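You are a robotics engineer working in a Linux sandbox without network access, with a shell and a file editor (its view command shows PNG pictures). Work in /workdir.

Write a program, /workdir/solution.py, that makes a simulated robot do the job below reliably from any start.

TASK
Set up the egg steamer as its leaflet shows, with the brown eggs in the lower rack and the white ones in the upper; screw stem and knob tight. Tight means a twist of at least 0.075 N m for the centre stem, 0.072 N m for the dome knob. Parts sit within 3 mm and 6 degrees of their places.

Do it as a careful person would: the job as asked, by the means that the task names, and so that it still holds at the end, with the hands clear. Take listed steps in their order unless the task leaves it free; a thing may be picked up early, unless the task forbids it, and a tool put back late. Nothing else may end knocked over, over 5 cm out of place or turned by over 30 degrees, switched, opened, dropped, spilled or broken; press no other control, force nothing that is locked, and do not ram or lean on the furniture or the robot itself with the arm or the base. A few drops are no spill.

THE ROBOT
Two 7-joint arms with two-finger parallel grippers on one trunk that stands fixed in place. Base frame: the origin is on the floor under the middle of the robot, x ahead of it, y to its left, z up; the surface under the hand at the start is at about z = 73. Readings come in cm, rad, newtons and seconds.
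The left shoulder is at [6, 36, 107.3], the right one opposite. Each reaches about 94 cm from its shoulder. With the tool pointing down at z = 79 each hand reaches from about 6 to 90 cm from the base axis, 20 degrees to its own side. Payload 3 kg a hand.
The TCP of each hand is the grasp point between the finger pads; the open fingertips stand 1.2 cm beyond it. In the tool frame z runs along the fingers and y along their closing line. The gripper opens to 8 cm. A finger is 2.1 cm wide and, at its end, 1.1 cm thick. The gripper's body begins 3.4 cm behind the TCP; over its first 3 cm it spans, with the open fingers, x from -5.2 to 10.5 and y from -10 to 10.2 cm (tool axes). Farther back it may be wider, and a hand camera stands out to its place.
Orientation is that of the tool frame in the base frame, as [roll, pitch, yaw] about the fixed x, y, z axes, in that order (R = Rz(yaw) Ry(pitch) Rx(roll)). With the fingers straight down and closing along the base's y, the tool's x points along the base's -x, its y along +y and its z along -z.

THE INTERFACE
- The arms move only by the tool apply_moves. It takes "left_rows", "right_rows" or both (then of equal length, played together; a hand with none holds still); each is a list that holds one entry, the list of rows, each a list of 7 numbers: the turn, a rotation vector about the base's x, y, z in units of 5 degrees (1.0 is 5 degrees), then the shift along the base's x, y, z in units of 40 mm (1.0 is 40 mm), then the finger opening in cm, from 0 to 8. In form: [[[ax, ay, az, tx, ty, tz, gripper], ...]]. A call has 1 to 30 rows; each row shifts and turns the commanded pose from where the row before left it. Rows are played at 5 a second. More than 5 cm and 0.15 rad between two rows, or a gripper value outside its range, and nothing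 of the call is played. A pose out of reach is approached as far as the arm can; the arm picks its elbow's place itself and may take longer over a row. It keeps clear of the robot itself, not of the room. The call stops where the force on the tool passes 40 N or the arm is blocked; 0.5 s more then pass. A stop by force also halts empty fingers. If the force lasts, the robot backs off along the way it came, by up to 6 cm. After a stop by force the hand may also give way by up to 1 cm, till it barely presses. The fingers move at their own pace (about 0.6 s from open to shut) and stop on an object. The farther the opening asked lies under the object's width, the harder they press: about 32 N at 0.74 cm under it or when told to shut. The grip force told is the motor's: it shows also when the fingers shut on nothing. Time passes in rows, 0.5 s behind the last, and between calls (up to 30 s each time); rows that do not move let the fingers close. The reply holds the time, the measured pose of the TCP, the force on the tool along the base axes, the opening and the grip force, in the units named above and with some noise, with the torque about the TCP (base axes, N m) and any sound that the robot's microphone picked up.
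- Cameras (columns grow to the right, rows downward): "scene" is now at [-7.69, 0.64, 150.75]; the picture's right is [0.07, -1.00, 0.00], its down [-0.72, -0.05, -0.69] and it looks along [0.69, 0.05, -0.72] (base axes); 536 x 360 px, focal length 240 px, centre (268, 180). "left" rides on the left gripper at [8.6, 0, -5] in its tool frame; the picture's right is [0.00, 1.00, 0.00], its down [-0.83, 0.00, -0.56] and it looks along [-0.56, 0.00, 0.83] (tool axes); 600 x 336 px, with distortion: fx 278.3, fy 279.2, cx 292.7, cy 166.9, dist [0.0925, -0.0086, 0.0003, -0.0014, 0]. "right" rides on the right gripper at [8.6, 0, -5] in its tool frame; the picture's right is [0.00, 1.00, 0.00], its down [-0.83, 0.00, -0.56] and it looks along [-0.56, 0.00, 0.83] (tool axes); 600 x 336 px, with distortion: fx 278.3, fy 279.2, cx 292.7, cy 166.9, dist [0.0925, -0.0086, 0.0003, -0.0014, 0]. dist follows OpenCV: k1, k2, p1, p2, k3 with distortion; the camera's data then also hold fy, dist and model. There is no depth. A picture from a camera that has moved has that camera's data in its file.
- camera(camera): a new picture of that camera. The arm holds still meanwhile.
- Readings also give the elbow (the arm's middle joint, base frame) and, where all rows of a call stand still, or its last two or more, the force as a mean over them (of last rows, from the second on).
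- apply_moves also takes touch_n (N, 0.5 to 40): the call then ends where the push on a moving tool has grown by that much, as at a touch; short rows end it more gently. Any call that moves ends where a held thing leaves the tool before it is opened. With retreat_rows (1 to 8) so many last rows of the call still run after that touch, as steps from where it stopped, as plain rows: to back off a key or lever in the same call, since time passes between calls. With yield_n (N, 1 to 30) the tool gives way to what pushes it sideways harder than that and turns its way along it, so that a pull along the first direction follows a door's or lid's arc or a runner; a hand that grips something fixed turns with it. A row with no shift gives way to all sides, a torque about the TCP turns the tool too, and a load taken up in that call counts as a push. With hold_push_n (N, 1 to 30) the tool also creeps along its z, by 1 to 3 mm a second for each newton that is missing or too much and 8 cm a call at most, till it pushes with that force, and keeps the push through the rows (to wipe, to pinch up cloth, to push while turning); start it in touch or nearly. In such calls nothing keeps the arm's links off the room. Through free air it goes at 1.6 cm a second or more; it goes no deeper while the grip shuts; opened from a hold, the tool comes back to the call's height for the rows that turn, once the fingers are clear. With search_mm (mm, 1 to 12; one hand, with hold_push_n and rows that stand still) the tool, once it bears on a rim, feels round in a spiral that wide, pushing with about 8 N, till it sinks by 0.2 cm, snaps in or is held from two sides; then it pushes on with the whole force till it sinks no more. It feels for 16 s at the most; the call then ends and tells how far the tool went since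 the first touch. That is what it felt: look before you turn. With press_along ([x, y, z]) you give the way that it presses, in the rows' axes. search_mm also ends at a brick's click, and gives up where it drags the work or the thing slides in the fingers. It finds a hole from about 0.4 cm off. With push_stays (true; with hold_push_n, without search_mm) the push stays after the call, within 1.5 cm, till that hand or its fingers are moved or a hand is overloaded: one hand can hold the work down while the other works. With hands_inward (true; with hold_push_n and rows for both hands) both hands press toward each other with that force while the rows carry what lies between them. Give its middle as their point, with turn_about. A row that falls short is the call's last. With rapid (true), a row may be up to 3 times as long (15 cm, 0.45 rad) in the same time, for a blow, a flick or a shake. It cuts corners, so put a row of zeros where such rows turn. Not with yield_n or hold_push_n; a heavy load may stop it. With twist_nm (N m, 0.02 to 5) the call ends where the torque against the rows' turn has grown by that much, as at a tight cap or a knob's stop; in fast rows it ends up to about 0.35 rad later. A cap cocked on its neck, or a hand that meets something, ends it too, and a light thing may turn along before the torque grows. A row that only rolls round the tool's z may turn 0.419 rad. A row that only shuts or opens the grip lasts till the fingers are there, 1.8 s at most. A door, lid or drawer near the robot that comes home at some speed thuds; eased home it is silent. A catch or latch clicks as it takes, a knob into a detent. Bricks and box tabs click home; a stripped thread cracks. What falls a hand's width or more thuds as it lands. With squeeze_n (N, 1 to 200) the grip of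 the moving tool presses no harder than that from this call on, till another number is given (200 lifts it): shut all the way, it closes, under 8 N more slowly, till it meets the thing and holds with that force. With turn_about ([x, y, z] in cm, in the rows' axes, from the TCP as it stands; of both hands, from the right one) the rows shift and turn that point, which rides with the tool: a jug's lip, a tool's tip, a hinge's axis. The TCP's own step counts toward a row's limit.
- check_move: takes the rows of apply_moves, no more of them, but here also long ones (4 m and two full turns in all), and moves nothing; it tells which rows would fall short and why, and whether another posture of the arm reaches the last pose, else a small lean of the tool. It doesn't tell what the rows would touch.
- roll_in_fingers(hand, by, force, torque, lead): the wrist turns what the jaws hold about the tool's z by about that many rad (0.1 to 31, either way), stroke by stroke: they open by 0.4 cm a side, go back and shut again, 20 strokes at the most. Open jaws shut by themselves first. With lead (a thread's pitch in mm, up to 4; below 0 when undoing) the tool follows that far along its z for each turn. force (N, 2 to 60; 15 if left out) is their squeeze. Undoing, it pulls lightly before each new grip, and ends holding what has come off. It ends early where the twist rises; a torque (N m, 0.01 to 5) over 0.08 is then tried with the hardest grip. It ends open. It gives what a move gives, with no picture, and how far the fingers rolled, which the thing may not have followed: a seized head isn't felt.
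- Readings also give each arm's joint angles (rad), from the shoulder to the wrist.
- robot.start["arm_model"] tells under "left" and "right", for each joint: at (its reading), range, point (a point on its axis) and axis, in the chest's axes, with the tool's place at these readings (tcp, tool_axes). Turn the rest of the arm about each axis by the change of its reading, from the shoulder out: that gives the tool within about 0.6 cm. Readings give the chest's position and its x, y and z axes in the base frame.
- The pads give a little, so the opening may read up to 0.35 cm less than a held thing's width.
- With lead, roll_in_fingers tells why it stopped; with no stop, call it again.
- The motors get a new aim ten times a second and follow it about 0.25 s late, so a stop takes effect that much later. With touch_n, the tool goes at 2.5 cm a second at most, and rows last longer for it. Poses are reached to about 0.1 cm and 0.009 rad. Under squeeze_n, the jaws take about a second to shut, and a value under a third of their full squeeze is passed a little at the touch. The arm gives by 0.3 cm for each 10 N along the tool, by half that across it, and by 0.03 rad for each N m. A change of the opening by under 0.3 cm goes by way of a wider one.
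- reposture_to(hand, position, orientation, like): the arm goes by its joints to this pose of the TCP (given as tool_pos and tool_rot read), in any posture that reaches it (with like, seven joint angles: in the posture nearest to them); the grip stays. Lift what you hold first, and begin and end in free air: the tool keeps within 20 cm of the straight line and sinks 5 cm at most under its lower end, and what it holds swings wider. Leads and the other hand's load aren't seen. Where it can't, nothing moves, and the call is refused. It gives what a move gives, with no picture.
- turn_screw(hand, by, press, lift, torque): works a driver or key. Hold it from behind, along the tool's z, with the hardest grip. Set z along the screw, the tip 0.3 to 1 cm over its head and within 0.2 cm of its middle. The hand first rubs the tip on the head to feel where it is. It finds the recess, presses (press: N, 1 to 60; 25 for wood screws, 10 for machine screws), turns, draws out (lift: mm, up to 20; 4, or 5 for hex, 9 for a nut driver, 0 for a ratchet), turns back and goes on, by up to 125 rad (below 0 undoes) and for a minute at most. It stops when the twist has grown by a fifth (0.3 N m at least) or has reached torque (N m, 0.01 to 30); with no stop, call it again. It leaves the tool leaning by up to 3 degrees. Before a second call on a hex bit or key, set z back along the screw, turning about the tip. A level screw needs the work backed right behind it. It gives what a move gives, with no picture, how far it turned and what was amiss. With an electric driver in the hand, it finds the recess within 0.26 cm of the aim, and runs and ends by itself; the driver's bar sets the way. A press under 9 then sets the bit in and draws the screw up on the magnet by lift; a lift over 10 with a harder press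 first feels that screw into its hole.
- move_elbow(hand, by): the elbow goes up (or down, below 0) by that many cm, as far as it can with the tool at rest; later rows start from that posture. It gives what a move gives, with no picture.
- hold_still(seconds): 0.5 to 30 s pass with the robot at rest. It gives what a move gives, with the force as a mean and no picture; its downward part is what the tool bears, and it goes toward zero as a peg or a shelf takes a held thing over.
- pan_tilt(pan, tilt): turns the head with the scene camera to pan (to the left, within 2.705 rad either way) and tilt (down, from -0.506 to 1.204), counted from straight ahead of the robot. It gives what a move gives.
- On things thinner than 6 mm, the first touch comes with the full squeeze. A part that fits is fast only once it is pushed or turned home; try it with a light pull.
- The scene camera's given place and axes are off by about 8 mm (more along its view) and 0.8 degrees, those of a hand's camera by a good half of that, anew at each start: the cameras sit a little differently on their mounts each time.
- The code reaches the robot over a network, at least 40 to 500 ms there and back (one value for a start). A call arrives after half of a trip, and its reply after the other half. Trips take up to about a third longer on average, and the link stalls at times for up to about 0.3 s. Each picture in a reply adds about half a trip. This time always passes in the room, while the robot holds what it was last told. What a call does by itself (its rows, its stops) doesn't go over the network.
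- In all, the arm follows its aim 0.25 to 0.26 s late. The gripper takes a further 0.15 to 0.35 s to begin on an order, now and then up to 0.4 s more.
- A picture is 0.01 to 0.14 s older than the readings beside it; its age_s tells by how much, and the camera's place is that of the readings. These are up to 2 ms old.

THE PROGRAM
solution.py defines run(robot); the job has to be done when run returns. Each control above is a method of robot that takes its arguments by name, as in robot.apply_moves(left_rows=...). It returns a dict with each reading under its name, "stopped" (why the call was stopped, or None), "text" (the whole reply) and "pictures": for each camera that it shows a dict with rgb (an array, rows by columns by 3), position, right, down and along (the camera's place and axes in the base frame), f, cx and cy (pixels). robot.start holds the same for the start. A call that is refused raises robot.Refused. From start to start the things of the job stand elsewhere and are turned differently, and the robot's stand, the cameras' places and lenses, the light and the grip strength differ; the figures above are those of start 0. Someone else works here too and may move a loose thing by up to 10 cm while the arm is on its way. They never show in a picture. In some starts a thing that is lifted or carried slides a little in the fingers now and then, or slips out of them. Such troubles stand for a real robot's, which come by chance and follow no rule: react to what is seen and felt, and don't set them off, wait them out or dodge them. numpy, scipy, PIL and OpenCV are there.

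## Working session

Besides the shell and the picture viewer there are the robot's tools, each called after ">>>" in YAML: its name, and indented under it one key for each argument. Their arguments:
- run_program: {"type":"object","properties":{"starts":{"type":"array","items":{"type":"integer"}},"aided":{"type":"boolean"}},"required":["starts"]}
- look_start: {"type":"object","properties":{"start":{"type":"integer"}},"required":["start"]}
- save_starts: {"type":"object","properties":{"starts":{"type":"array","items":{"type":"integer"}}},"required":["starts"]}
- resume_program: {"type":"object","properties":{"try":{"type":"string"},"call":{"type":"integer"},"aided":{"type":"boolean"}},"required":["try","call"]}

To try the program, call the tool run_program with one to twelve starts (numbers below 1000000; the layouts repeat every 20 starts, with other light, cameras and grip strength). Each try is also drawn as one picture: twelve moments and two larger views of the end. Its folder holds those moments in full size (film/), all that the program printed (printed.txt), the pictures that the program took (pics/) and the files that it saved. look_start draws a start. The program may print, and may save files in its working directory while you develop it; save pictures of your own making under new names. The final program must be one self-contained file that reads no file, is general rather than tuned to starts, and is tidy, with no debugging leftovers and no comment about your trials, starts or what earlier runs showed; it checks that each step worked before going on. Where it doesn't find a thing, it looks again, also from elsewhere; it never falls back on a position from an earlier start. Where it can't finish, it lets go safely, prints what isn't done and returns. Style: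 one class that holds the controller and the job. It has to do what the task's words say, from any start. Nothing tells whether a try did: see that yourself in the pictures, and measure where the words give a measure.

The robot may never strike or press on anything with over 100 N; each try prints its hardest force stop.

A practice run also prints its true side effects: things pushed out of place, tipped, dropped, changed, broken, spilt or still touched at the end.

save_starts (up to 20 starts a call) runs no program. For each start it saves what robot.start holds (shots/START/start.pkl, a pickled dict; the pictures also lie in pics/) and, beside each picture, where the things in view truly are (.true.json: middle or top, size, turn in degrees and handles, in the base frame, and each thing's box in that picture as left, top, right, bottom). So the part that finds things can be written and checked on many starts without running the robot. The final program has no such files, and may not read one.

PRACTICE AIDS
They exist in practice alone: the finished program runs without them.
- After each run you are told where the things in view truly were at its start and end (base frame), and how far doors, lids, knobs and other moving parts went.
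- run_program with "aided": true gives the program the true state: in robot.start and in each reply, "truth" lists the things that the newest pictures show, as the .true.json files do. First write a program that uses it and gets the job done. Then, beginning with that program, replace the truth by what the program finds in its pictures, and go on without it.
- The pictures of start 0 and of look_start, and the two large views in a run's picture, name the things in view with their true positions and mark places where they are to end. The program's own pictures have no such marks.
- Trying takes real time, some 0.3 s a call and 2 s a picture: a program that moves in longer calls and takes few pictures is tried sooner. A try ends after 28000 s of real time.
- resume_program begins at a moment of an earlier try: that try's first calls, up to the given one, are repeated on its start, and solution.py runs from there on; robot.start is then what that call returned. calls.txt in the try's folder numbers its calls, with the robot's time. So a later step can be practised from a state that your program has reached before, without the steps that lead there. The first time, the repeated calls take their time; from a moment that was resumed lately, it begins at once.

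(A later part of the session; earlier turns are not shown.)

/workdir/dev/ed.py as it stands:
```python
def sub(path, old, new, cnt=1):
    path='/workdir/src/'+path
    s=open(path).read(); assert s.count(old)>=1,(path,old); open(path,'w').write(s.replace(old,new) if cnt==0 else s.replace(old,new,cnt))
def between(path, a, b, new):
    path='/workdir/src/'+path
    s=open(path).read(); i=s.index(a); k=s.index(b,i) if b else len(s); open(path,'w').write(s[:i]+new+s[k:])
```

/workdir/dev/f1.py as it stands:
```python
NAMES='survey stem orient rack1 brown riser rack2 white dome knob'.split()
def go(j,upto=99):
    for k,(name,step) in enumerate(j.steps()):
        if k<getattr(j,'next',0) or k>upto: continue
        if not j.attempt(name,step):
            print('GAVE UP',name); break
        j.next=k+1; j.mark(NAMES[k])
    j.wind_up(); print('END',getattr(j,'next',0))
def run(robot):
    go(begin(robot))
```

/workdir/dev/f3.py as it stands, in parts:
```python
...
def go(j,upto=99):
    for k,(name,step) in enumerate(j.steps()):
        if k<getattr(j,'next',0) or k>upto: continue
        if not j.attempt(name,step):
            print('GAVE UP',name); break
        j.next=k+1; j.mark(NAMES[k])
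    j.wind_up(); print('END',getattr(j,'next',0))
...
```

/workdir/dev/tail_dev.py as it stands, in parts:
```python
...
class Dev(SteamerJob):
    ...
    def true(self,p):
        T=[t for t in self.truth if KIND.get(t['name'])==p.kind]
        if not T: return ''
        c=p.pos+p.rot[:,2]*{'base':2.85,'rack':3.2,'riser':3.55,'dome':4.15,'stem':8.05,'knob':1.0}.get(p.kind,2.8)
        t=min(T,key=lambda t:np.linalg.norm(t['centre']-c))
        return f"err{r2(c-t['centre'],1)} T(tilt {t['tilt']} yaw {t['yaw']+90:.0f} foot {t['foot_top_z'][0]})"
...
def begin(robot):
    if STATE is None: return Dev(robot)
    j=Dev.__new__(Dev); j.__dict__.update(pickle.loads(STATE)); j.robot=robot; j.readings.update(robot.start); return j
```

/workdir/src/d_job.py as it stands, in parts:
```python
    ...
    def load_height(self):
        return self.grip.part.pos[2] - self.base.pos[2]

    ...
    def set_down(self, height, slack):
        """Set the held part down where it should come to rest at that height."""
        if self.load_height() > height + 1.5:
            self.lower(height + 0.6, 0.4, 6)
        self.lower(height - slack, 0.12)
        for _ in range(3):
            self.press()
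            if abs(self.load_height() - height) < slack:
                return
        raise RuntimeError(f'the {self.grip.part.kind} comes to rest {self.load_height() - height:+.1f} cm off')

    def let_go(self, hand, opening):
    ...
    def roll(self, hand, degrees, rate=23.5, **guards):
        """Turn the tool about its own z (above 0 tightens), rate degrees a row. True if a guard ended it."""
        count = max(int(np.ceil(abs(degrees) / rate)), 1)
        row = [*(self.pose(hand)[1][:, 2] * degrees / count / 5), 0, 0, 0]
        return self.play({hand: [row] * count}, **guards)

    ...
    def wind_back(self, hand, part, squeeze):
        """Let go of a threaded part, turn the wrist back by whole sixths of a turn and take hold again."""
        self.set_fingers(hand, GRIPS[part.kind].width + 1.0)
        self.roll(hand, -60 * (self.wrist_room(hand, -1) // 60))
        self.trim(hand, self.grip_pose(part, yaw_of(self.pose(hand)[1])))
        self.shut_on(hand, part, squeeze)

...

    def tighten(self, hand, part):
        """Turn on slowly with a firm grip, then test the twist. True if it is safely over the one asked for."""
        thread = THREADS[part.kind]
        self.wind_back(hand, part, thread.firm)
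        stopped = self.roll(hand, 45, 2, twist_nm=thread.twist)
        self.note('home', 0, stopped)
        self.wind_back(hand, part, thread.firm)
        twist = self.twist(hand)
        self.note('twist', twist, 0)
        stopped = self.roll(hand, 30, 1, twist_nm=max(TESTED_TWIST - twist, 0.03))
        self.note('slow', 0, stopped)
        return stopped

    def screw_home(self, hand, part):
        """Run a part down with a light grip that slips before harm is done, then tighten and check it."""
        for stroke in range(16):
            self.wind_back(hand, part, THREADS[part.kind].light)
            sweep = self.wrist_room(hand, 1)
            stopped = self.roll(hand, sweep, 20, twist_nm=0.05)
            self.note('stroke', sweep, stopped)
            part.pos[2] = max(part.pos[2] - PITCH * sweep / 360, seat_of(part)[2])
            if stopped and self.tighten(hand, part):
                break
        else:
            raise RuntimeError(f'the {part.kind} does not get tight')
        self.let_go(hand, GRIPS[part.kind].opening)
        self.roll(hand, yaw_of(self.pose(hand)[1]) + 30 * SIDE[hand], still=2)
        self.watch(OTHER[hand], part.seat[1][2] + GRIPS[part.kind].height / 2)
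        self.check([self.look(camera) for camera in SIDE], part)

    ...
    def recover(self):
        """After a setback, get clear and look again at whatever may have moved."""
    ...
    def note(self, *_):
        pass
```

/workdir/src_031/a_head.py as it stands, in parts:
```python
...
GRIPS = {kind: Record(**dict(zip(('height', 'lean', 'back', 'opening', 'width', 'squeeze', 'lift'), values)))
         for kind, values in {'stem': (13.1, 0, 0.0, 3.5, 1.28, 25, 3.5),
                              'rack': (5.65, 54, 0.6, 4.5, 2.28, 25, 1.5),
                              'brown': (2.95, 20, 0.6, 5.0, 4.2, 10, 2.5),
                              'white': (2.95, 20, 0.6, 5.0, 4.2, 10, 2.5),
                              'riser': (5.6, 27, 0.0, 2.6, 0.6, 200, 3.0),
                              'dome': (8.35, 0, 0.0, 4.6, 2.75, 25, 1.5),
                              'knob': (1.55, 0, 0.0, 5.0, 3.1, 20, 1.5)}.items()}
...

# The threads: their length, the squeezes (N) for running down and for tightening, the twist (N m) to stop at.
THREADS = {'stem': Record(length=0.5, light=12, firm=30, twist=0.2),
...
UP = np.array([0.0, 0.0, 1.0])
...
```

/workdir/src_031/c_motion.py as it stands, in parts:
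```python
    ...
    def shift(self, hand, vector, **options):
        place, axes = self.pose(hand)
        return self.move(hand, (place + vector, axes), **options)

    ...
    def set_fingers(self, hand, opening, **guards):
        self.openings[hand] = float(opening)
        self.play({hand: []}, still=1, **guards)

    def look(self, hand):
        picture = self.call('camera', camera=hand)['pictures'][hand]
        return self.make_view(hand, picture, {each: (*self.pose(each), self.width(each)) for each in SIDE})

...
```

```bash
cd /workdir && grep -vE "sh 0.00/0" runs/032_start27/printed.txt | head -48 | cut -c1-200;  grep -E "Setback|INJECT|found|inspect|!" runs/032_start27/printed.txt | cut -c1-230
```

```text
=== survey done at call 18 t 13.1 cpu 31 q [0.4, 0.0, 0.0, 2.4, -0.1, 0.7, 1.0] [0.0, -0.1, 0.2, 2.5, 0.1, 0.7, -0.3]
[20 v13 t45] there stem d [-0.05, 0.06, 0.04] tilt 0.0 yaw 0 sh 0.86/109 err[-0.1, 0.1, 0.1] T(tilt 0 yaw 0 foot 74.5)
[23 v13 t52] took 0.0 stem  p [70.0, 19.55, 87.62] yaw -30 F [0.0, -0.1, 0.1] Mz -0.02 w 1.31 25.3
INJECT drop stem 2.1014368848640905
Setback at "screw the stem tight": injected drop
=== setback25 done at call 25 t 55.0 cpu 31 q [0.2, 0.5, 0.1, 1.8, -0.1, 0.8, -0.2] [0.0, -0.1, 0.2, 2.5, 0.1, 0.7, -0.3]
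[35 v16 t68] there riser d [0.03, -0.04, 0.03] tilt 0.0 yaw -0 sh 0.75/365 err[-0.1, 0.0, 0.1] T(tilt 0 yaw 0 foot 74.2)
[35 v16 t68] there dome d [0.04, -0.02, 0.01] tilt 0.0 yaw -0 sh 1.00/30 err[-0.1, -0.0, 0.1] T(tilt 0 yaw 0 foot 74.2)
[35 v16 t68] there brown d [-0.03, -0.0, 0.0] tilt 0.0 yaw 0 sh 1.00/10 err[-0.0, 0.0, 0.0] T(tilt 0 yaw 0 foot 74.6)
[35 v16 t68] there brown d [-0.02, 0.04, 0.02] tilt 0.0 yaw 0 sh 1.00/24 err[-0.0, 0.1, 0.0] T(tilt 0 yaw 0 foot 74.6)
[35 v16 t68] there brown d [-0.03, -0.04, 0.02] tilt 0.0 yaw -0 sh 1.00/10 err[-0.0, 0.0, 0.0] T(tilt 0 yaw 0 foot 74.6)
[35 v16 t68] there white d [-0.03, -0.0, 0.0] tilt 0.0 yaw 0 sh 0.50/2 err[-0.0, 0.0, 0.0] T(tilt 0 yaw 0 foot 74.6)
[35 v16 t68] there white d [-0.03, 0.0, -0.0] tilt 0.0 yaw -0 sh 1.00/1 err[-0.0, 0.0, 0.0] T(tilt 0 yaw 0 foot 74.6)
[35 v16 t68] there white d [-0.04, 0.0, -0.0] tilt 0.0 yaw -0 sh 1.00/1 err[-0.0, 0.0, 0.0] T(tilt 0 yaw 0 foot 74.6)
[35 v16 t68] there knob d [0.04, -0.0, 0.03] tilt 0.0 yaw 0 sh 0.79/122 err[-0.1, 0.0, 0.0] T(tilt 0 yaw 0 foot 74.2)
[35 v16 t68] found stem False [69.98, 19.74, 74.67] tilt 0.1 yaw 0 sh 0.88/257 err[-0.0, 0.0, 0.2] T(tilt 0 yaw 0 foot 74.5) | base [68.94, 4.58, 74.23] err[-0.1, 0.1, 0.1] T(tilt 0 yaw 0 foot 74.2)
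[37 v17 t73] there stem d [-0.11, 0.05, 0.03] tilt 0.1 yaw 0 sh 0.95/105 err[-0.0, 0.0, 0.2] T(tilt 0 yaw 0 foot 74.5)
[42 v17 t82] took 0.0 stem  p [70.02, 19.61, 87.74] yaw -30 F [-0.3, 0.9, -0.2] Mz -0.02 w 1.28 21.4
[47 v19 t89] load stem d [0.1, -0.06, -0.15] tilt 0.8 yaw -0 sh 0.93/170 err[0.1, -0.1, -0.0] T(tilt 0 yaw 0 foot 85.9) | base [68.95, 4.5, 74.22] 0.85
[50 v21 t91] load stem d [-0.0, 0.05, -0.0] tilt 0.4 yaw -0 sh 0.91/169 err[0.0, 0.0, 0.1] T(tilt 1 yaw 0 foot 81.1) | base [68.99, 4.51, 74.22] 0.87
[54 v21 t98] lower 5.1 False h 5.15 p [69.0, 4.44, 92.6] yaw -30 F [0.6, 0.5, -1.4] Mz -0.06 w 1.28 21.8
[55 v21 t99] lower 4.4 True h 5.02 p [68.96, 4.51, 92.47] yaw -30 F [0.7, 1.4, 0.6] Mz 0.0 w 1.28 21.3
[56 v21 t102] press 0.0 0 h 5.02 p [68.94, 4.53, 92.47] yaw -30 F [3.4, -0.5, 3.6] Mz -0.01 w 1.28 21.0
[58 v21 t106] press 0.0 0 h 4.99 p [69.16, 4.54, 92.44] yaw 77 F [1.7, -0.7, 5.0] Mz -0.01 w 1.26 26.3
[60 v21 t112] first 0.0 0 h 4.98 p [69.31, 4.53, 92.43] yaw -220 F [3.9, 0.5, 2.6] Mz -0.04 w 1.29 14.2
[62 v21 t116] pull 4.983 0 h 4.96 p [69.23, 4.38, 92.41] yaw -220 F [1.6, -2.0, -0.3] Mz -0.01 w 1.28 25.1
[67 v21 t126] stroke 243.524 False  p [69.07, 4.47, 92.32] yaw -224 F [2.4, -3.3, 2.0] Mz -0.01 w 1.32 9.8
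[74 v21 t138] stroke 240.774 False  p [69.07, 4.41, 92.18] yaw -224 F [2.8, -2.5, -0.7] Mz 0.0 w 1.33 9.9
[81 v21 t150] stroke 240.717 False  p [69.06, 4.4, 92.23] yaw -224 F [2.1, -3.0, -0.9] Mz 0.02 w 1.29 12.9
[87 v21 t160] stroke 239.915 False  p [68.9, 4.42, 92.11] yaw -224 F [3.2, -1.4, 0.3] Mz -0.04 w 1.33 12.3
[93 v21 t171] stroke 240.602 True  p [69.09, 4.46, 91.96] yaw -152 F [0.2, -0.4, 0.2] Mz 0.01 w 1.32 8.9
[100 v21 t188] home 0.0 False  p [69.09, 4.5, 91.96] yaw -17 F [2.7, 1.5, -0.1] Mz 0.01 w 1.32 26.1
[110 v21 t199] twist 0.0 0  p [68.94, 4.42, 91.97] yaw 44 F [2.2, -3.0, -0.2] Mz 0.0 w 1.29 28.4
[111 v21 t204] slow 0.0 True  p [68.9, 4.42, 91.96] yaw 33 F [1.1, -0.5, 1.0] Mz -0.04 w 1.29 28.5
[118 v23 t210] inspect stem True [0.01, 0.02, 0.01] tilt 0.3 yaw -0 sh 0.91/214 err[-0.0, 0.0, -0.0] T(tilt 0 yaw -11 foot 78.8) | base [69.03, 4.5, 74.22] err[-0.1, -0.0, 0.1] T(tilt 0 yaw -12 foot 7
=== stem done at call 118 t 210.2 cpu 36 q [0.4, 0.6, 0.1, 1.5, -0.1, 1.1, -0.0] [0.1, 0.1, 0.2, 2.2, 0.5, 0.6, -1.2]
[121 v24 t215] yaw -13.0 0  p [56.21, 6.44, 95.24] yaw -10 F [-0.3, 0.5, -0.5] Mz -0.01 w 7.95 0.1
=== orient done at call 121 t 215.4 cpu 36 q [0.5, 0.2, 0.1, 2.3, -0.2, 0.5, 0.5] [-0.2, -0.0, -0.0, 2.3, 0.0, 0.9, -0.2]
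[124 v25 t222] there rack d [-0.01, -0.0, -0.01] tilt 0.0 yaw 0 sh 0.65/626 err[0.0, 0.0, 0.0] T(tilt 0 yaw 0 foot 74.2)
[128 v25 t230] took 0.0 rack  p [55.31, -28.7, 80.19] yaw 51 F [0.9, 0.0, -0.1] Mz 0.0 w 2.26 22.2
INJECT drop rack 2.243530586547971
Setback at "put the lower rack in": injected drop
=== setback130 done at call 130 t 232.2 cpu 37 q [0.1, -0.0, -0.3, 2.3, -0.0, 0.9, -0.2] [0.1, 0.3, -0.1, 2.5, 2.0, 0.8, -2.7]
[139 v28 t244] there rack d [-0.03, 0.0, -0.04] tilt 0.0 yaw 0 sh 0.80/1047 err[-0.0, 0.1, 0.0] T(tilt 0 yaw 0 foot 74.2)
[139 v28 t244] there brown d [-0.06, -0.08, 0.03] tilt 0.0 yaw 0 sh 0.99/73 err[-0.0, 0.0, 0.0] T(tilt 0 yaw 0 foot 74.6)
[139 v28 t244] there brown d [-0.07, -0.01, -0.0] tilt 0.0 yaw 0 sh 1.00/31 err[-0.0, 0.1, 0.0] T(tilt 0 yaw 0 foot 74.6)
[139 v28 t244] there brown d [-0.04, -0.05, 0.03] tilt 0.0 yaw 0 sh 0.97/72 err[-0.0, -0.0, 0.0] T(tilt 0 yaw 0 foot 74.6)
[139 v28 t244] there brown d [-0.05, -0.06, -0.0] tilt 0.0 yaw -0 sh 0.95/42 err[-0.0, 0.0, 0.0] T(tilt 0 yaw 0 foot 74.6)
INJECT drop stem 2.1014368848640905
Setback at "screw the stem tight": injected drop
[35 v16 t68] found stem False [69.98, 19.74, 74.67] tilt 0.1 yaw 0 sh 0.88/257 err[-0.0, 0.0, 0.2] T(tilt 0 yaw 0 foot 74.5) | base [68.94, 4.58, 74.23] err[-0.1, 0.1, 0.1] T(tilt 0 yaw 0 foot 74.2)
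[118 v23 t210] inspect stem True [0.01, 0.02, 0.01] tilt 0.3 yaw -0 sh 0.91/214 err[-0.0, 0.0, -0.0] T(tilt 0 yaw -11 foot 78.8) | base [69.03, 4.5, 74.22] err[-0.1, -0.0, 0.1] T(tilt 0 yaw -12 foot 74.2)
INJECT drop rack 2.243530586547971
Setback at "put the lower rack in": injected drop
[139 v28 t244] found rack False [55.47, -28.29, 74.19] tilt 0.1 yaw 0 sh 0.78/1511 err[-0.0, 0.0, -0.0] T(tilt 0 yaw 0 foot 74.2) | base [69.06, 4.49, 74.22] err[-0.0, -0.0, 0.1] T(tilt 0 yaw -12 foot 74.2)
[164 v33 t298] inspect rack True [-0.05, 0.02, -0.03] tilt 0.4 yaw -13 sh 0.78/914 err[-0.0, -0.0, -0.0] T(tilt 0 yaw -13 foot 79.2) | base [69.03, 4.45, 74.22] err[-0.1, -0.1, 0.1] T(tilt 0 yaw -12 foot 74.2)
INJECT redo rack [69.0, 4.48, 79.19]
Setback at "put the lower rack in": the rack does not sit well
[172 v36 t315] inspect rack True [-0.03, 0.06, -0.02] tilt 0.1 yaw -13 sh 0.77/1459 err[-0.0, 0.1, 0.0] T(tilt 0 yaw -13 foot 79.2) | base [69.01, 4.52, 74.25] err[-0.1, 0.0, 0.1] T(tilt 0 yaw -12 foot 74.2)
INJECT redo rack [68.98, 4.57, 79.23]
[199 v41 t372] inspect rack True [-0.03, -0.02, -0.0] tilt 0.1 yaw -12 sh 0.74/918 err[0.1, 0.1, 0.1] T(tilt 0 yaw -13 foot 79.2) | base [69.09, 4.49, 74.26] err[-0.0, -0.0, 0.1] T(tilt 0 yaw -12 foot 74.2)
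INJECT drop brown 2.0069720871697947
Setback at "put the brown eggs in": injected drop
[219 v45 t409] found brown False [53.46, -8.9, 74.62] tilt 1.5 yaw -0 sh 0.97/183 err[-0.0, 0.0, 0.0] T(tilt 0 yaw 0 foot 74.6) | base [69.09, 4.49, 74.26] err[-0.0, -0.0, 0.1] T(tilt 0 yaw -12 foot 74.2)
[312 v59 t578] inspect brown True [-0.03, -0.06, 0.11] tilt 1.2 yaw -22 sh 0.99/182 err[-0.0, 0.0, 0.1] T(tilt 1 yaw -23 foot 78.1) | base [69.05, 4.49, 74.2] err[-0.0, -0.0, 0.1] T(tilt 0 yaw -12 foot 74.2)
[312 v59 t578] inspect brown True [0.05, -0.0, 0.09] tilt 2.0 yaw -37 sh 0.99/207 err[-0.0, -0.0, 0.1] T(tilt 2 yaw -42 foot 78.1) | base [69.04, 4.49, 74.21] err[-0.1, -0.0, 0.1] T(tilt 0 yaw -12 foot 74.2)
INJECT redo brown [65.41, 2.08, 78.2]
Setback at "put the brown eggs in": the brown does not sit well
[318 v62 t592] inspect brown True [0.04, 0.04, 0.08] tilt 1.7 yaw -37 sh 1.00/179 err[-0.0, -0.0, 0.1] T(tilt 2 yaw -42 foot 78.1) | base [69.05, 4.49, 74.19] err[-0.1, -0.0, 0.0] T(tilt 0 yaw -12 foot 74.2)
INJECT redo brown [65.42, 2.11, 78.18]
[342 v67 t634] inspect brown True [0.02, -0.02, 0.1] tilt 1.4 yaw -22 sh 0.99/180 err[0.0, -0.1, 0.1] T(tilt 1 yaw -23 foot 78.1) | base [69.07, 4.5, 74.21] err[-0.0, 0.0, 0.1] T(tilt 0 yaw -12 foot 74.2)
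[342 v67 t634] inspect brown True [0.02, 0.04, 0.08] tilt 1.0 yaw -37 sh 0.99/205 err[-0.0, -0.0, 0.1] T(tilt 0 yaw -42 foot 78.1) | base [69.06, 4.5, 74.21] err[-0.0, 0.0, 0.1] T(tilt 0 yaw -12 foot 74.2)
[342 v67 t634] inspect brown True [-0.04, 0.08, 0.05] tilt 1.4 yaw 36 sh 0.92/155 err[0.0, -0.0, 0.1] T(tilt 3 yaw 39 foot 78.1) | base [69.06, 4.5, 74.22] err[-0.0, -0.0, 0.1] T(tilt 0 yaw -12 foot 74.2)
[342 v67 t634] inspect brown True [0.01, 0.04, 0.06] tilt 1.8 yaw -69 sh 0.99/121 err[0.0, 0.0, 0.1] T(tilt 1 yaw -69 foot 78.1) | base [69.06, 4.5, 74.21] err[-0.0, -0.0, 0.1] T(tilt 0 yaw -12 foot 74.2)
INJECT drop riser 2.0030246828257647
Setback at "put the riser ring on": injected drop
[360 v71 t669] found riser False [72.37, 36.62, 74.27] tilt 0.1 yaw 0 sh 0.70/802 err[-0.0, 0.0, 0.1] T(tilt 0 yaw -4 foot 74.2) | base [69.06, 4.5, 74.21] err[-0.0, -0.0, 0.1] T(tilt 0 yaw -12 foot 74.2)
[395 v82 t719] inspect riser True [-0.01, 0.03, -0.01] tilt 0.0 yaw 29 sh 0.68/371 err[-0.0, 0.1, 0.1] T(tilt 0 yaw 23 foot 79.2) | base [69.07, 4.58, 74.23] err[-0.0, 0.1, 0.1] T(tilt 0 yaw -12 foot 74.2)
[422 v87 t771] inspect rack True [-0.03, -0.04, -0.06] tilt 0.3 yaw -13 sh 0.75/935 err[-0.0, -0.1, -0.0] T(tilt 0 yaw -13 foot 85.6) | base [69.0, 4.46, 74.22] err[-0.1, -0.0, 0.1] T(tilt 0 yaw -12 foot 74.2)
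INJECT drop white 1.9109541448233347
Setback at "put the white eggs in": injected drop
[442 v91 t811] found white False [53.45, -15.66, 74.62] tilt 1.6 yaw 0 sh 0.92/183 err[-0.0, 0.0, 0.0] T(tilt 0 yaw 0 foot 74.6) | base [69.0, 4.46, 74.22] err[-0.1, -0.0, 0.1] T(tilt 0 yaw -12 foot 74.2)
[524 v102 t973] inspect white True [0.11, 0.01, 0.15] tilt 1.8 yaw -13 sh 0.90/181 err[-0.1, -0.1, 0.1] T(tilt 2 yaw -15 foot 84.5) | base [69.11, 4.52, 74.23] err[0.0, 0.0, 0.1] T(tilt 0 yaw -12 foot 74.2)
[524 v102 t973] inspect white True [0.04, 0.16, 0.16] tilt 2.8 yaw -13 sh 0.92/214 err[-0.0, -0.0, 0.1] T(tilt 3 yaw -13 foot 84.4) | base [69.1, 4.51, 74.24] err[0.0, 0.0, 0.1] T(tilt 0 yaw -12 foot 74.2)
[524 v102 t973] inspect white True [-0.08, 0.03, 0.12] tilt 0.1 yaw 70 sh 0.90/161 err[-0.0, -0.0, 0.1] T(tilt 0 yaw 70 foot 84.5) | base [69.1, 4.51, 74.25] err[0.0, 0.0, 0.1] T(tilt 0 yaw -12 foot 74.2)
INJECT redo white [71.27, 0.9, 84.6]
Setback at "put the white eggs in": the white does not sit well
[530 v105 t994] inspect white True [-0.05, 0.05, 0.11] tilt 0.6 yaw 70 sh 0.92/164 err[-0.0, -0.0, 0.1] T(tilt 0 yaw 70 foot 84.5) | base [69.1, 4.48, 74.25] err[0.0, -0.0, 0.1] T(tilt 0 yaw -12 foot 74.2)
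INJECT redo white [71.3, 0.83, 84.6]
[555 v110 t1041] inspect white True [-0.09, -0.17, 0.13] tilt 1.3 yaw -13 sh 0.91/181 err[-0.1, -0.1, 0.1] T(tilt 2 yaw -12 foot 84.5) | base [69.09, 4.48, 74.25] err[-0.0, -0.0, 0.1] T(tilt 0 yaw -12 foot 74.2)
[555 v110 t1041] inspect white True [0.2, -0.11, 0.14] tilt 3.3 yaw -13 sh 0.92/215 err[0.0, 0.0, 0.1] T(tilt 3 yaw -10 foot 84.4) | base [69.09, 4.48, 74.25] err[-0.0, -0.0, 0.1] T(tilt 0 yaw -12 foot 74.2)
[555 v110 t1041] inspect white True [0.16, 0.13, 0.1] tilt 1.2 yaw 70 sh 0.92/174 err[-0.0, -0.1, 0.1] T(tilt 1 yaw 70 foot 84.5) | base [69.09, 4.48, 74.26] err[-0.0, -0.0, 0.1] T(tilt 0 yaw -12 foot 74.2)
[555 v110 t1041] inspect white True [-0.07, 0.1, 0.04] tilt 1.6 yaw -70 sh 0.93/120 err[-0.0, -0.0, 0.1] T(tilt 3 yaw -70 foot 84.4) | base [69.09, 4.48, 74.26] err[-0.0, -0.0, 0.1] T(tilt 0 yaw -12 foot 74.2)
INJECT drop dome 2.326162409486595
Setback at "put the dome on": injected drop
[574 v114 t1082] found dome False [55.25, 35.96, 74.18] tilt 0.0 yaw 0 sh 1.00/132 err[-0.1, 0.1, 0.0] T(tilt 0 yaw 0 foot 74.2) | base [69.09, 4.48, 74.26] err[-0.0, -0.0, 0.1] T(tilt 0 yaw -12 foot 74.2)
[600 v121 t1124] inspect dome True [0.04, 0.12, -0.12] tilt 0.0 yaw 0 sh 1.00/79 err[0.0, 0.0, 0.0] T(tilt 0 yaw 0 foot 85.6) | base [69.07, 4.52, 74.28] err[-0.0, 0.0, 0.1] T(tilt 0 yaw -12 foot 74.2)
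INJECT redo dome [69.12, 4.64, 85.56]
Setback at "put the dome on": the dome does not sit well
[607 v124 t1138] inspect dome True [0.04, 0.11, -0.11] tilt 0.0 yaw 0 sh 1.00/113 err[-0.0, 0.0, 0.0] T(tilt 0 yaw 0 foot 85.6) | base [69.05, 4.53, 74.28] err[-0.0, 0.0, 0.1] T(tilt 0 yaw -12 foot 74.2)
INJECT redo dome [69.09, 4.64, 85.57]
[633 v131 t1186] inspect dome True [0.07, -0.0, -0.1] tilt 0.1 yaw 0 sh 0.99/80 err[-0.1, 0.0, 0.0] T(tilt 0 yaw 0 foot 85.6) | base [69.06, 4.53, 74.27] err[-0.0, 0.0, 0.1] T(tilt 0 yaw -12 foot 74.2)
INJECT drop knob 1.9441868209626962
Setback at "screw the knob tight": injected drop
[652 v135 t1218] found knob False [59.04, 19.52, 74.21] tilt 0.0 yaw 0 sh 0.97/108 err[-0.1, 0.0, 0.0] T(tilt 0 yaw 0 foot 74.2) | base [68.99, 4.58, 74.26] err[-0.1, 0.1, 0.1] T(tilt 0 yaw -12 foot 74.2)
[763 v140 t1415] inspect knob True [-0.02, 0.01, -0.1] tilt 0.0 yaw -0 sh 1.00/99 err[-0.0, 0.1, -0.0] T(tilt 0 yaw -30 foot 93.9) | base [69.07, 4.54, 74.26] err[-0.0, 0.0, 0.1] T(tilt 0 yaw -12 foot 74.2)
```

```bash
cd /workdir; sed -n '/^\[559 /,/^\[582 v117 t1256\] inspect/p' runs/032_start26/printed.txt | cut -c1-250; sed -n '568,574p' runs/032_start26/calls.txt | cut -c1-400
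```

```text
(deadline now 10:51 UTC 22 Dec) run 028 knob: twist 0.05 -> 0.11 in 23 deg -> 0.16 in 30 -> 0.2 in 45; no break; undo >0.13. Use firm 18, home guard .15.
slides (start5) = straight drops 0.4-0.65 cm, caught by measure_load. Brown edge tone R-1.5G+.5B much better; egg tilt: fit position first then tilt (rms 1.2 deg).
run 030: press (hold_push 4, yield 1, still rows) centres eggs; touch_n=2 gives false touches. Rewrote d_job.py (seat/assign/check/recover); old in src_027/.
[559 v110 t1210] took 0.0 dome  p [55.54, 35.99, 82.52] yaw -30 F [-0.6, 1.3, 0.4] Mz 0.03 w 2.75 20.8
[564 v112 t1220] load dome d [0.0, 0.02, 0.01] tilt 0.1 yaw 0 sh 0.89/63 err[-0.1, 0.0, 0.0] T(tilt 0 yaw 0 foot 97.5) | base [69.11, 4.57, 74.27] 0.68
[567 v114 t1224] load dome d [-0.01, 0.0, 0.03] tilt 0.1 yaw 0 sh 0.91/55 err[-0.0, 0.1, 0.1] T(tilt 0 yaw 0 foot 90.8) | base [69.12, 4.58, 74.28] 0.68
[569 v114 t1232] lower 12.8 False h 12.80 p [69.12, 4.51, 95.37] yaw -30 F [-0.8, 0.6, -1.5] Mz -0.01 w 2.75 21.0
[570 v114 t1236] lower 11.0 True h 11.34 p [69.12, 4.49, 93.91] yaw -30 F [-0.5, 0.1, -0.4] Mz 0.0 w 2.75 21.1
[571 v114 t1239] press 0.0 0 h 11.33 p [69.15, 4.48, 93.9] yaw -30 F [0.5, -0.1, 3.0] Mz 0.0 w 2.75 20.9
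   ! 572 apply_moves ['stops so far: 1, the hardest at 40 N', 'stopped in row 1 (left hand): the force on the tool passed its limit at 40 N (the readings are from after the stop); the commanded pose is now the measured one']
Setback at "put the dome on": stopped in row 1 (left hand): the force on the tool passed its limit at 40 N (the readings are from after the stop); the commanded pose is now the measured one
=== setback572 done at call 572 t 1239.8 cpu 158 q [0.3, 0.6, 0.2, 1.5, -0.2, 1.0, 0.0] [0.7, -0.0, -0.4, 2.1, 0.4, 0.8, -1.1]
   ! 573 apply_moves ['stops so far: 1, the hardest at 40 N']
   ! 574 apply_moves ['stops so far: 1, the hardest at 40 N']
   ! 575 apply_moves ['stops so far: 1, the hardest at 40 N']
   ! 576 apply_moves ['stops so far: 1, the hardest at 40 N']
   ! 577 apply_moves ['stops so far: 1, the hardest at 40 N']
   ! 579 apply_moves ['stops so far: 1, the hardest at 40 N']
   ! 581 apply_moves ['stops so far: 1, the hardest at 40 N']
[582 v117 t1256] inspect dome True [-0.04, -0.05, -0.1] tilt 0.0 yaw 0 sh 1.00/107 err[-0.0, 0.0, 0.0] T(tilt 0 yaw 0 foot 85.6) | base [69.11, 4.57, 74.29] err[0.0, -0.0, 0.1] T(tilt 0 yaw -1 foot 74.2)
568 1228.7 s apply_moves
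569 1232.3 s apply_moves
570 1235.9 s apply_moves
571 1238.7 s apply_moves
572 1239.8 s apply_moves
573 1241.2 s apply_moves
574 1242.4 s apply_moves
```

```bash
cd /workdir && for r in 031_start5 031_start23 032_start26 032_start27 027_start0 027_start1 027_start2; do echo $r; sed -n '1,/stem done/p' runs/$r/printed.txt | grep -E "stroke|home|twist|slow|inspect stem" | tail -6 | cut -c1-220; done
```

```text
031_start5
[67 v17 t135] stroke 240.316 False  p [69.08, 4.54, 91.93] yaw -224 F [2.2, -2.9, 0.2] Mz 0.0 w 1.3 12.3
[74 v17 t147] stroke 240.201 True  p [69.16, 4.5, 91.92] yaw -159 F [-0.3, -0.3, -0.5] Mz 0.07 w 1.34 12.2
[81 v17 t162] home 0.0 False  p [68.97, 4.44, 91.93] yaw -24 F [1.6, -3.8, 0.1] Mz 0.12 w 1.33 21.3
[90 v17 t173] twist 0.028 0  p [69.04, 4.44, 91.92] yaw 36 F [2.2, -1.5, 0.6] Mz 0.04 w 1.3 21.3
[91 v17 t174] slow 0.0 True  p [69.05, 4.43, 91.92] yaw 36 F [0.4, -1.3, 0.5] Mz 0.01 w 1.31 20.8
[98 v19 t181] inspect stem True [-0.04, 0.04, 0.03] tilt 0.1 yaw -0 sh 0.83/216 err[0.0, 0.1, 0.0] T(tilt 0 yaw -3 foot 78.8) | base [68.96, 4.32, 74.24] err[0.1, 0.0, 0.1] T(tilt 0 yaw -3 foot 74.2)
031_start23
[65 v17 t149] stroke 239.628 False  p [69.01, 4.54, 92.05] yaw -222 F [-1.4, -2.2, -0.7] Mz -0.02 w 1.31 12.6
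[72 v17 t162] stroke 241.118 True  p [68.95, 4.52, 91.97] yaw -151 F [-0.1, 0.7, 0.1] Mz 0.07 w 1.31 12.9
[78 v17 t178] home 0.0 False  p [68.97, 4.49, 91.91] yaw -16 F [0.1, -2.7, 0.9] Mz 0.09 w 1.28 28.2
[88 v17 t192] twist -0.01 0  p [69.07, 4.65, 91.95] yaw 44 F [0.5, 0.1, 0.0] Mz -0.04 w 1.3 28.8
[89 v17 t194] slow 0.0 True  p [69.07, 4.64, 91.95] yaw 43 F [0.8, -0.8, 0.1] Mz -0.08 w 1.3 27.9
[96 v19 t202] inspect stem True [-0.06, 0.05, 0.08] tilt 0.2 yaw -0 sh 0.85/210 err[-0.0, 0.2, 0.0] T(tilt 0 yaw -2 foot 78.8) | base [68.84, 4.52, 74.19] err[0.0, 0.1, 0.0] T(tilt 0 yaw -2 foot 74.2)
032_start26
[85 v21 t181] stroke 240.087 False  p [69.03, 4.57, 91.89] yaw -223 F [0.3, 0.3, -2.3] Mz 0.02 w 1.31 12.2
[92 v21 t194] stroke 240.488 True  p [69.02, 4.54, 91.93] yaw -151 F [-0.1, -1.1, 0.1] Mz -0.01 w 1.35 12.9
[99 v21 t210] home 0.0 False  p [69.09, 4.6, 91.96] yaw -16 F [-0.8, 1.4, 0.5] Mz 0.06 w 1.29 20.9
[109 v21 t224] twist -0.008 0  p [69.01, 4.49, 91.91] yaw 45 F [-0.5, 0.5, -0.4] Mz -0.02 w 1.3 21.0
[110 v21 t225] slow 0.0 True  p [68.99, 4.49, 91.91] yaw 44 F [-1.0, 0.9, -0.6] Mz -0.08 w 1.3 20.9
[117 v23 t233] inspect stem True [-0.03, 0.03, 0.02] tilt 0.1 yaw 0 sh 0.91/209 err[0.0, 0.1, -0.0] T(tilt 0 yaw -1 foot 78.8) | base [69.12, 4.62, 74.23] err[0.0, 0.0, 0.1] T(tilt 0 yaw -1 foot 74.2)
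032_start27
[87 v21 t160] stroke 239.915 False  p [68.9, 4.42, 92.11] yaw -224 F [3.2, -1.4, 0.3] Mz -0.04 w 1.33 12.3
[93 v21 t171] stroke 240.602 True  p [69.09, 4.46, 91.96] yaw -152 F [0.2, -0.4, 0.2] Mz 0.01 w 1.32 8.9
[100 v21 t188] home 0.0 False  p [69.09, 4.5, 91.96] yaw -17 F [2.7, 1.5, -0.1] Mz 0.01 w 1.32 26.1
[110 v21 t199] twist 0.0 0  p [68.94, 4.42, 91.97] yaw 44 F [2.2, -3.0, -0.2] Mz 0.0 w 1.29 28.4
[111 v21 t204] slow 0.0 True  p [68.9, 4.42, 91.96] yaw 33 F [1.1, -0.5, 1.0] Mz -0.04 w 1.29 28.5
[118 v23 t210] inspect stem True [0.01, 0.02, 0.01] tilt 0.3 yaw -0 sh 0.91/214 err[-0.0, 0.0, -0.0] T(tilt 0 yaw -11 foot 78.8) | base [69.03, 4.5, 74.22] err[-0.1, -0.0, 0.1] T(tilt 0 yaw -12 foot 74.2)
027_start0
[76 v17 t150] stroke 240.373 False  p [69.13, 4.47, 92.21] yaw -224 F [1.4, 1.1, 0.1] Mz -0.02 w 1.3 9.3
[83 v17 t163] stroke 240.602 True  p [68.95, 4.51, 92.11] yaw -153 F [2.4, -1.4, 1.3] Mz 0.02 w 1.33 9.4
[89 v17 t177] home 0.0 False  p [69.01, 4.57, 92.08] yaw -12 F [-0.9, 3.2, 0.4] Mz 0.04 w 1.23 32.5
[99 v17 t190] twist -0.053 0  p [69.01, 4.5, 92.07] yaw 48 F [3.0, -0.6, 0.6] Mz -0.09 w 1.26 31.7
[100 v17 t194] slow 0.0 True  p [68.98, 4.48, 92.08] yaw 41 F [0.2, 0.5, 0.9] Mz 0.01 w 1.25 31.7
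[105 v19 t200] inspect stem d [0.17, 0.05, -0.09] tilt 0.0 yaw -0 sh 0.85/205 err[0.0, -0.1, -0.0] T(tilt 0 yaw -3 foot 78.8) | base [69.09, 4.54, 74.3] err[-0.0, -0.1, 0.1] T(tilt 0 yaw -2 foot 74.2)
027_start1
[76 v19 t157] stroke 240.201 False  p [69.06, 4.54, 92.09] yaw -222 F [-0.3, 1.2, -0.7] Mz -0.01 w 1.3 12.1
[83 v19 t170] stroke 240.602 True  p [69.03, 4.58, 92.12] yaw -151 F [0.1, 1.3, -0.1] Mz 0.0 w 1.33 12.2
[90 v19 t186] home 0.0 False  p [69.03, 4.61, 92.08] yaw -11 F [-0.1, -3.2, 0.3] Mz 0.0 w 1.26 25.8
[100 v19 t201] twist 0.02 0  p [69.03, 4.58, 92.05] yaw 50 F [0.9, -0.2, 0.2] Mz 0.02 w 1.29 25.6
[101 v19 t202] slow 0.0 True  p [69.02, 4.55, 92.06] yaw 47 F [-0.3, 0.2, 1.1] Mz -0.07 w 1.28 26.2
[106 v21 t208] inspect stem d [0.08, 0.05, 0.05] tilt 0.1 yaw -0 sh 0.86/208 err[-0.0, 0.1, 0.1] T(tilt 0 yaw 0 foot 78.8) | base [69.06, 4.63, 74.26] err[-0.0, 0.0, 0.1] T(tilt 0 yaw 0 foot 74.2)
027_start2
[73 v17 t133] stroke 240.316 False  p [69.09, 4.46, 92.01] yaw -224 F [2.7, -1.5, 0.0] Mz 0.02 w 1.35 11.8
[80 v17 t145] stroke 240.488 True  p [69.15, 4.4, 91.93] yaw -152 F [1.1, -2.0, 0.5] Mz 0.08 w 1.35 11.2
[86 v17 t157] home 0.0 False  p [69.1, 4.4, 91.92] yaw -11 F [0.2, -2.4, 0.1] Mz 0.04 w 1.29 26.6
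[95 v17 t167] twist -0.025 0  p [69.07, 4.4, 91.92] yaw 49 F [3.2, -2.6, 0.0] Mz -0.05 w 1.3 26.0
[96 v17 t171] slow 0.0 True  p [69.08, 4.34, 91.89] yaw 40 F [1.1, -2.5, -0.6] Mz -0.08 w 1.3 26.5
[101 v19 t176] inspect stem d [-0.06, -0.15, -0.02] tilt 0.2 yaw -0 sh 0.89/216 err[-0.1, 0.1, -0.0] T(tilt 0 yaw -4 foot 78.8) | base [69.13, 4.28, 74.23] err[0.0, -0.0, 0.1] T(tilt 0 yaw -4 foot 74.2)
```

View /workdir/runs/032_start27/film.png

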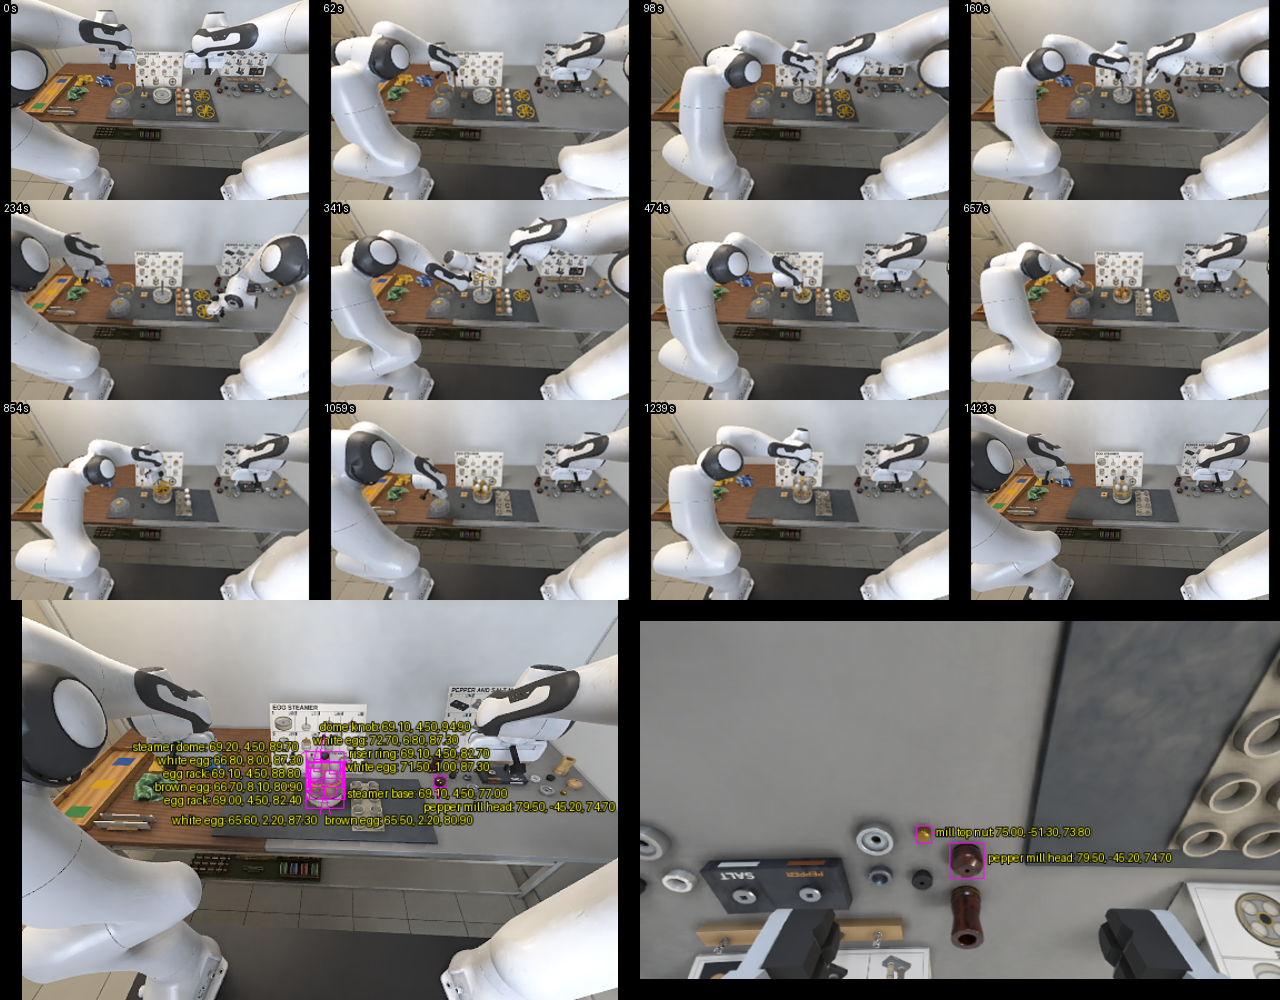

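```bash
cd /workdir && ls runs/032_start27 | grep -v '^v' ; ls runs/032_start27/film; cat shots/0/pics/*scene.true.json | head -c 1500
```

```text
calls.txt
film
film.png
pics
printed.txt
solution.py
state_brown.pkl
state_dome.pkl
state_knob.pkl
state_orient.pkl
state_rack1.pkl
state_rack2.pkl
state_riser.pkl
state_setback130.pkl
state_setback164.pkl
state_setback209.pkl
state_setback25.pkl
state_setback312.pkl
state_setback351.pkl
state_setback432.pkl
state_setback524.pkl
state_setback565.pkl
state_setback600.pkl
state_setback642.pkl
state_stem.pkl
state_survey.pkl
state_white.pkl
00_0s.png
01_62s.png
02_98s.png
03_160s.png
04_234s.png
05_341s.png
06_474s.png
07_657s.png
08_854s.png
09_1059s.png
10_1239s.png
11_1423s.png
{"time_s": 0.0, "things": [{"name": "steamer base", "centre": [69.0, 4.5, 77.0], "size": [15.2, 15.2, 5.7], "yaw": -90.0, "tilt": 0, "foot_top_z": [74.2, 79.9], "box": [255, 153, 290, 184]}, {"name": "egg rack", "centre": [72.4, -28.3, 77.4], "size": [13.2, 13.2, 6.4], "yaw": -90.0, "tilt": 0, "foot_top_z": [74.2, 80.6], "box": [330, 160, 360, 182]}, {"name": "brown egg", "centre": [53.5, -8.9, 77.4], "size": [4.2, 4.2, 5.6], "yaw": -90.0, "tilt": 0, "foot_top_z": [74.6, 80.2], "box": [299, 191, 310, 203]}, {"name": "brown egg", "centre": [60.5, -8.9, 77.4], "size": [4.2, 4.2, 5.6], "yaw": -90.0, "tilt": 0, "foot_top_z": [74.6, 80.2], "box": [299, 178, 309, 190]}, {"name": "brown egg", "centre": [67.5, -8.9, 77.4], "size": [4.2, 4.2, 5.6], "yaw": -90.0, "tilt": 0, "foot_top_z": [74.6, 80.2], "box": [298, 166, 308, 178]}, {"name": "brown egg", "centre": [74.5, -8.9, 77.4], "size": [4.2, 4.2, 5.6], "yaw": -90.0, "tilt": 0, "foot_top_z": [74.6, 80.2], "box": [298, 156, 308, 166]}, {"name": "egg rack", "centre": [55.6, -28.3, 77.4], "size": [13.2, 13.2, 6.4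], "yaw": -90.0, "tilt": 0, "foot_top_z": [74.2, 80.6], "box": [334, 188, 368, 214]}, {"name": "white egg", "centre": [53.5, -15.7, 77.4], "size": [4.2, 4.2, 5.6], "yaw": -90.0, "tilt": 0, "foot_top_z": [74.6, 80.2], "box": [316, 192, 327, 204]}, {"name": "white egg", "centre": [60.5, -15.7, 77.4], "size": [4.2, 4.2, 5.6], "yaw": -90.0, "tilt": 0, "foot_top_z": [74.6, 80.2], "box": [315, 179, 325, 191]}, {"name": "white egg", "
```

```bash
cd /workdir
python - <<'EOF'
exec(open('dev/ed.py').read())
sub('a_head.py',"'dome': (8.35, 0,","'dome': (8.5, 0,")
between('a_head.py',"# The threads:","PITCH =",'''# The threads: their length, the squeezes (N) for running down and for tightening, the last turn and its twist (N m).
THREADS = {'stem': Record(length=0.5, light=12, firm=30, sweep=24, twist=0.14),
           'knob': Record(length=1.0, light=6, firm=18, sweep=45, twist=0.15)}
''')
between('d_job.py',"    def tighten(self","    def screw_home",'''    def tighten(self, hand, part):
        """Turn on slowly with a firm grip, pushing so that the base stays. True if the twist gets high enough."""
        thread = THREADS[part.kind]
        for wanted in (thread.twist, LEAST_TWIST):
            self.wind_back(hand, part, thread.firm)
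            twist = self.twist(hand)
            self.note('twist', twist, 0)
            stopped = self.roll(hand, thread.sweep, 1.5, twist_nm=max(wanted - twist, 0.03), hold_push_n=6)
            self.note('home', wanted, stopped)
            if stopped:
                return True
            self.set_fingers(hand, GRIPS[part.kind].width + 1.0)
            self.roll(hand, -thread.sweep)
        return False

''')
sub('a_head.py',"TESTED_TWIST","LEAST_TWIST")
sub('d_job.py',"""            if abs(self.load_height() - height) < slack:
                return
""","""            if abs(self.load_height() - height) < slack:
                self.shift(self.grip.hand, 0.1 * UP)
                return
""")
EOF
cat dev/f1.py | sed '/^def run/,$d' > dev/f4.py; cat >> dev/f4.py <<'EOF'
_t=Dev.tighten
def tighten(self,hand,part):
    self.look('right'); print('BEFORE',self.true(part),self.true(self.base))
    r=_t(self,hand,part)
    self.look('right'); print('AFTER',self.true(part),self.true(self.base))
    return r
Dev.tighten=tighten
def run(robot):
    go(begin(robot),1)
EOF
dev/mk.sh dev/f4.py
```

```text
1442 solution.py
```

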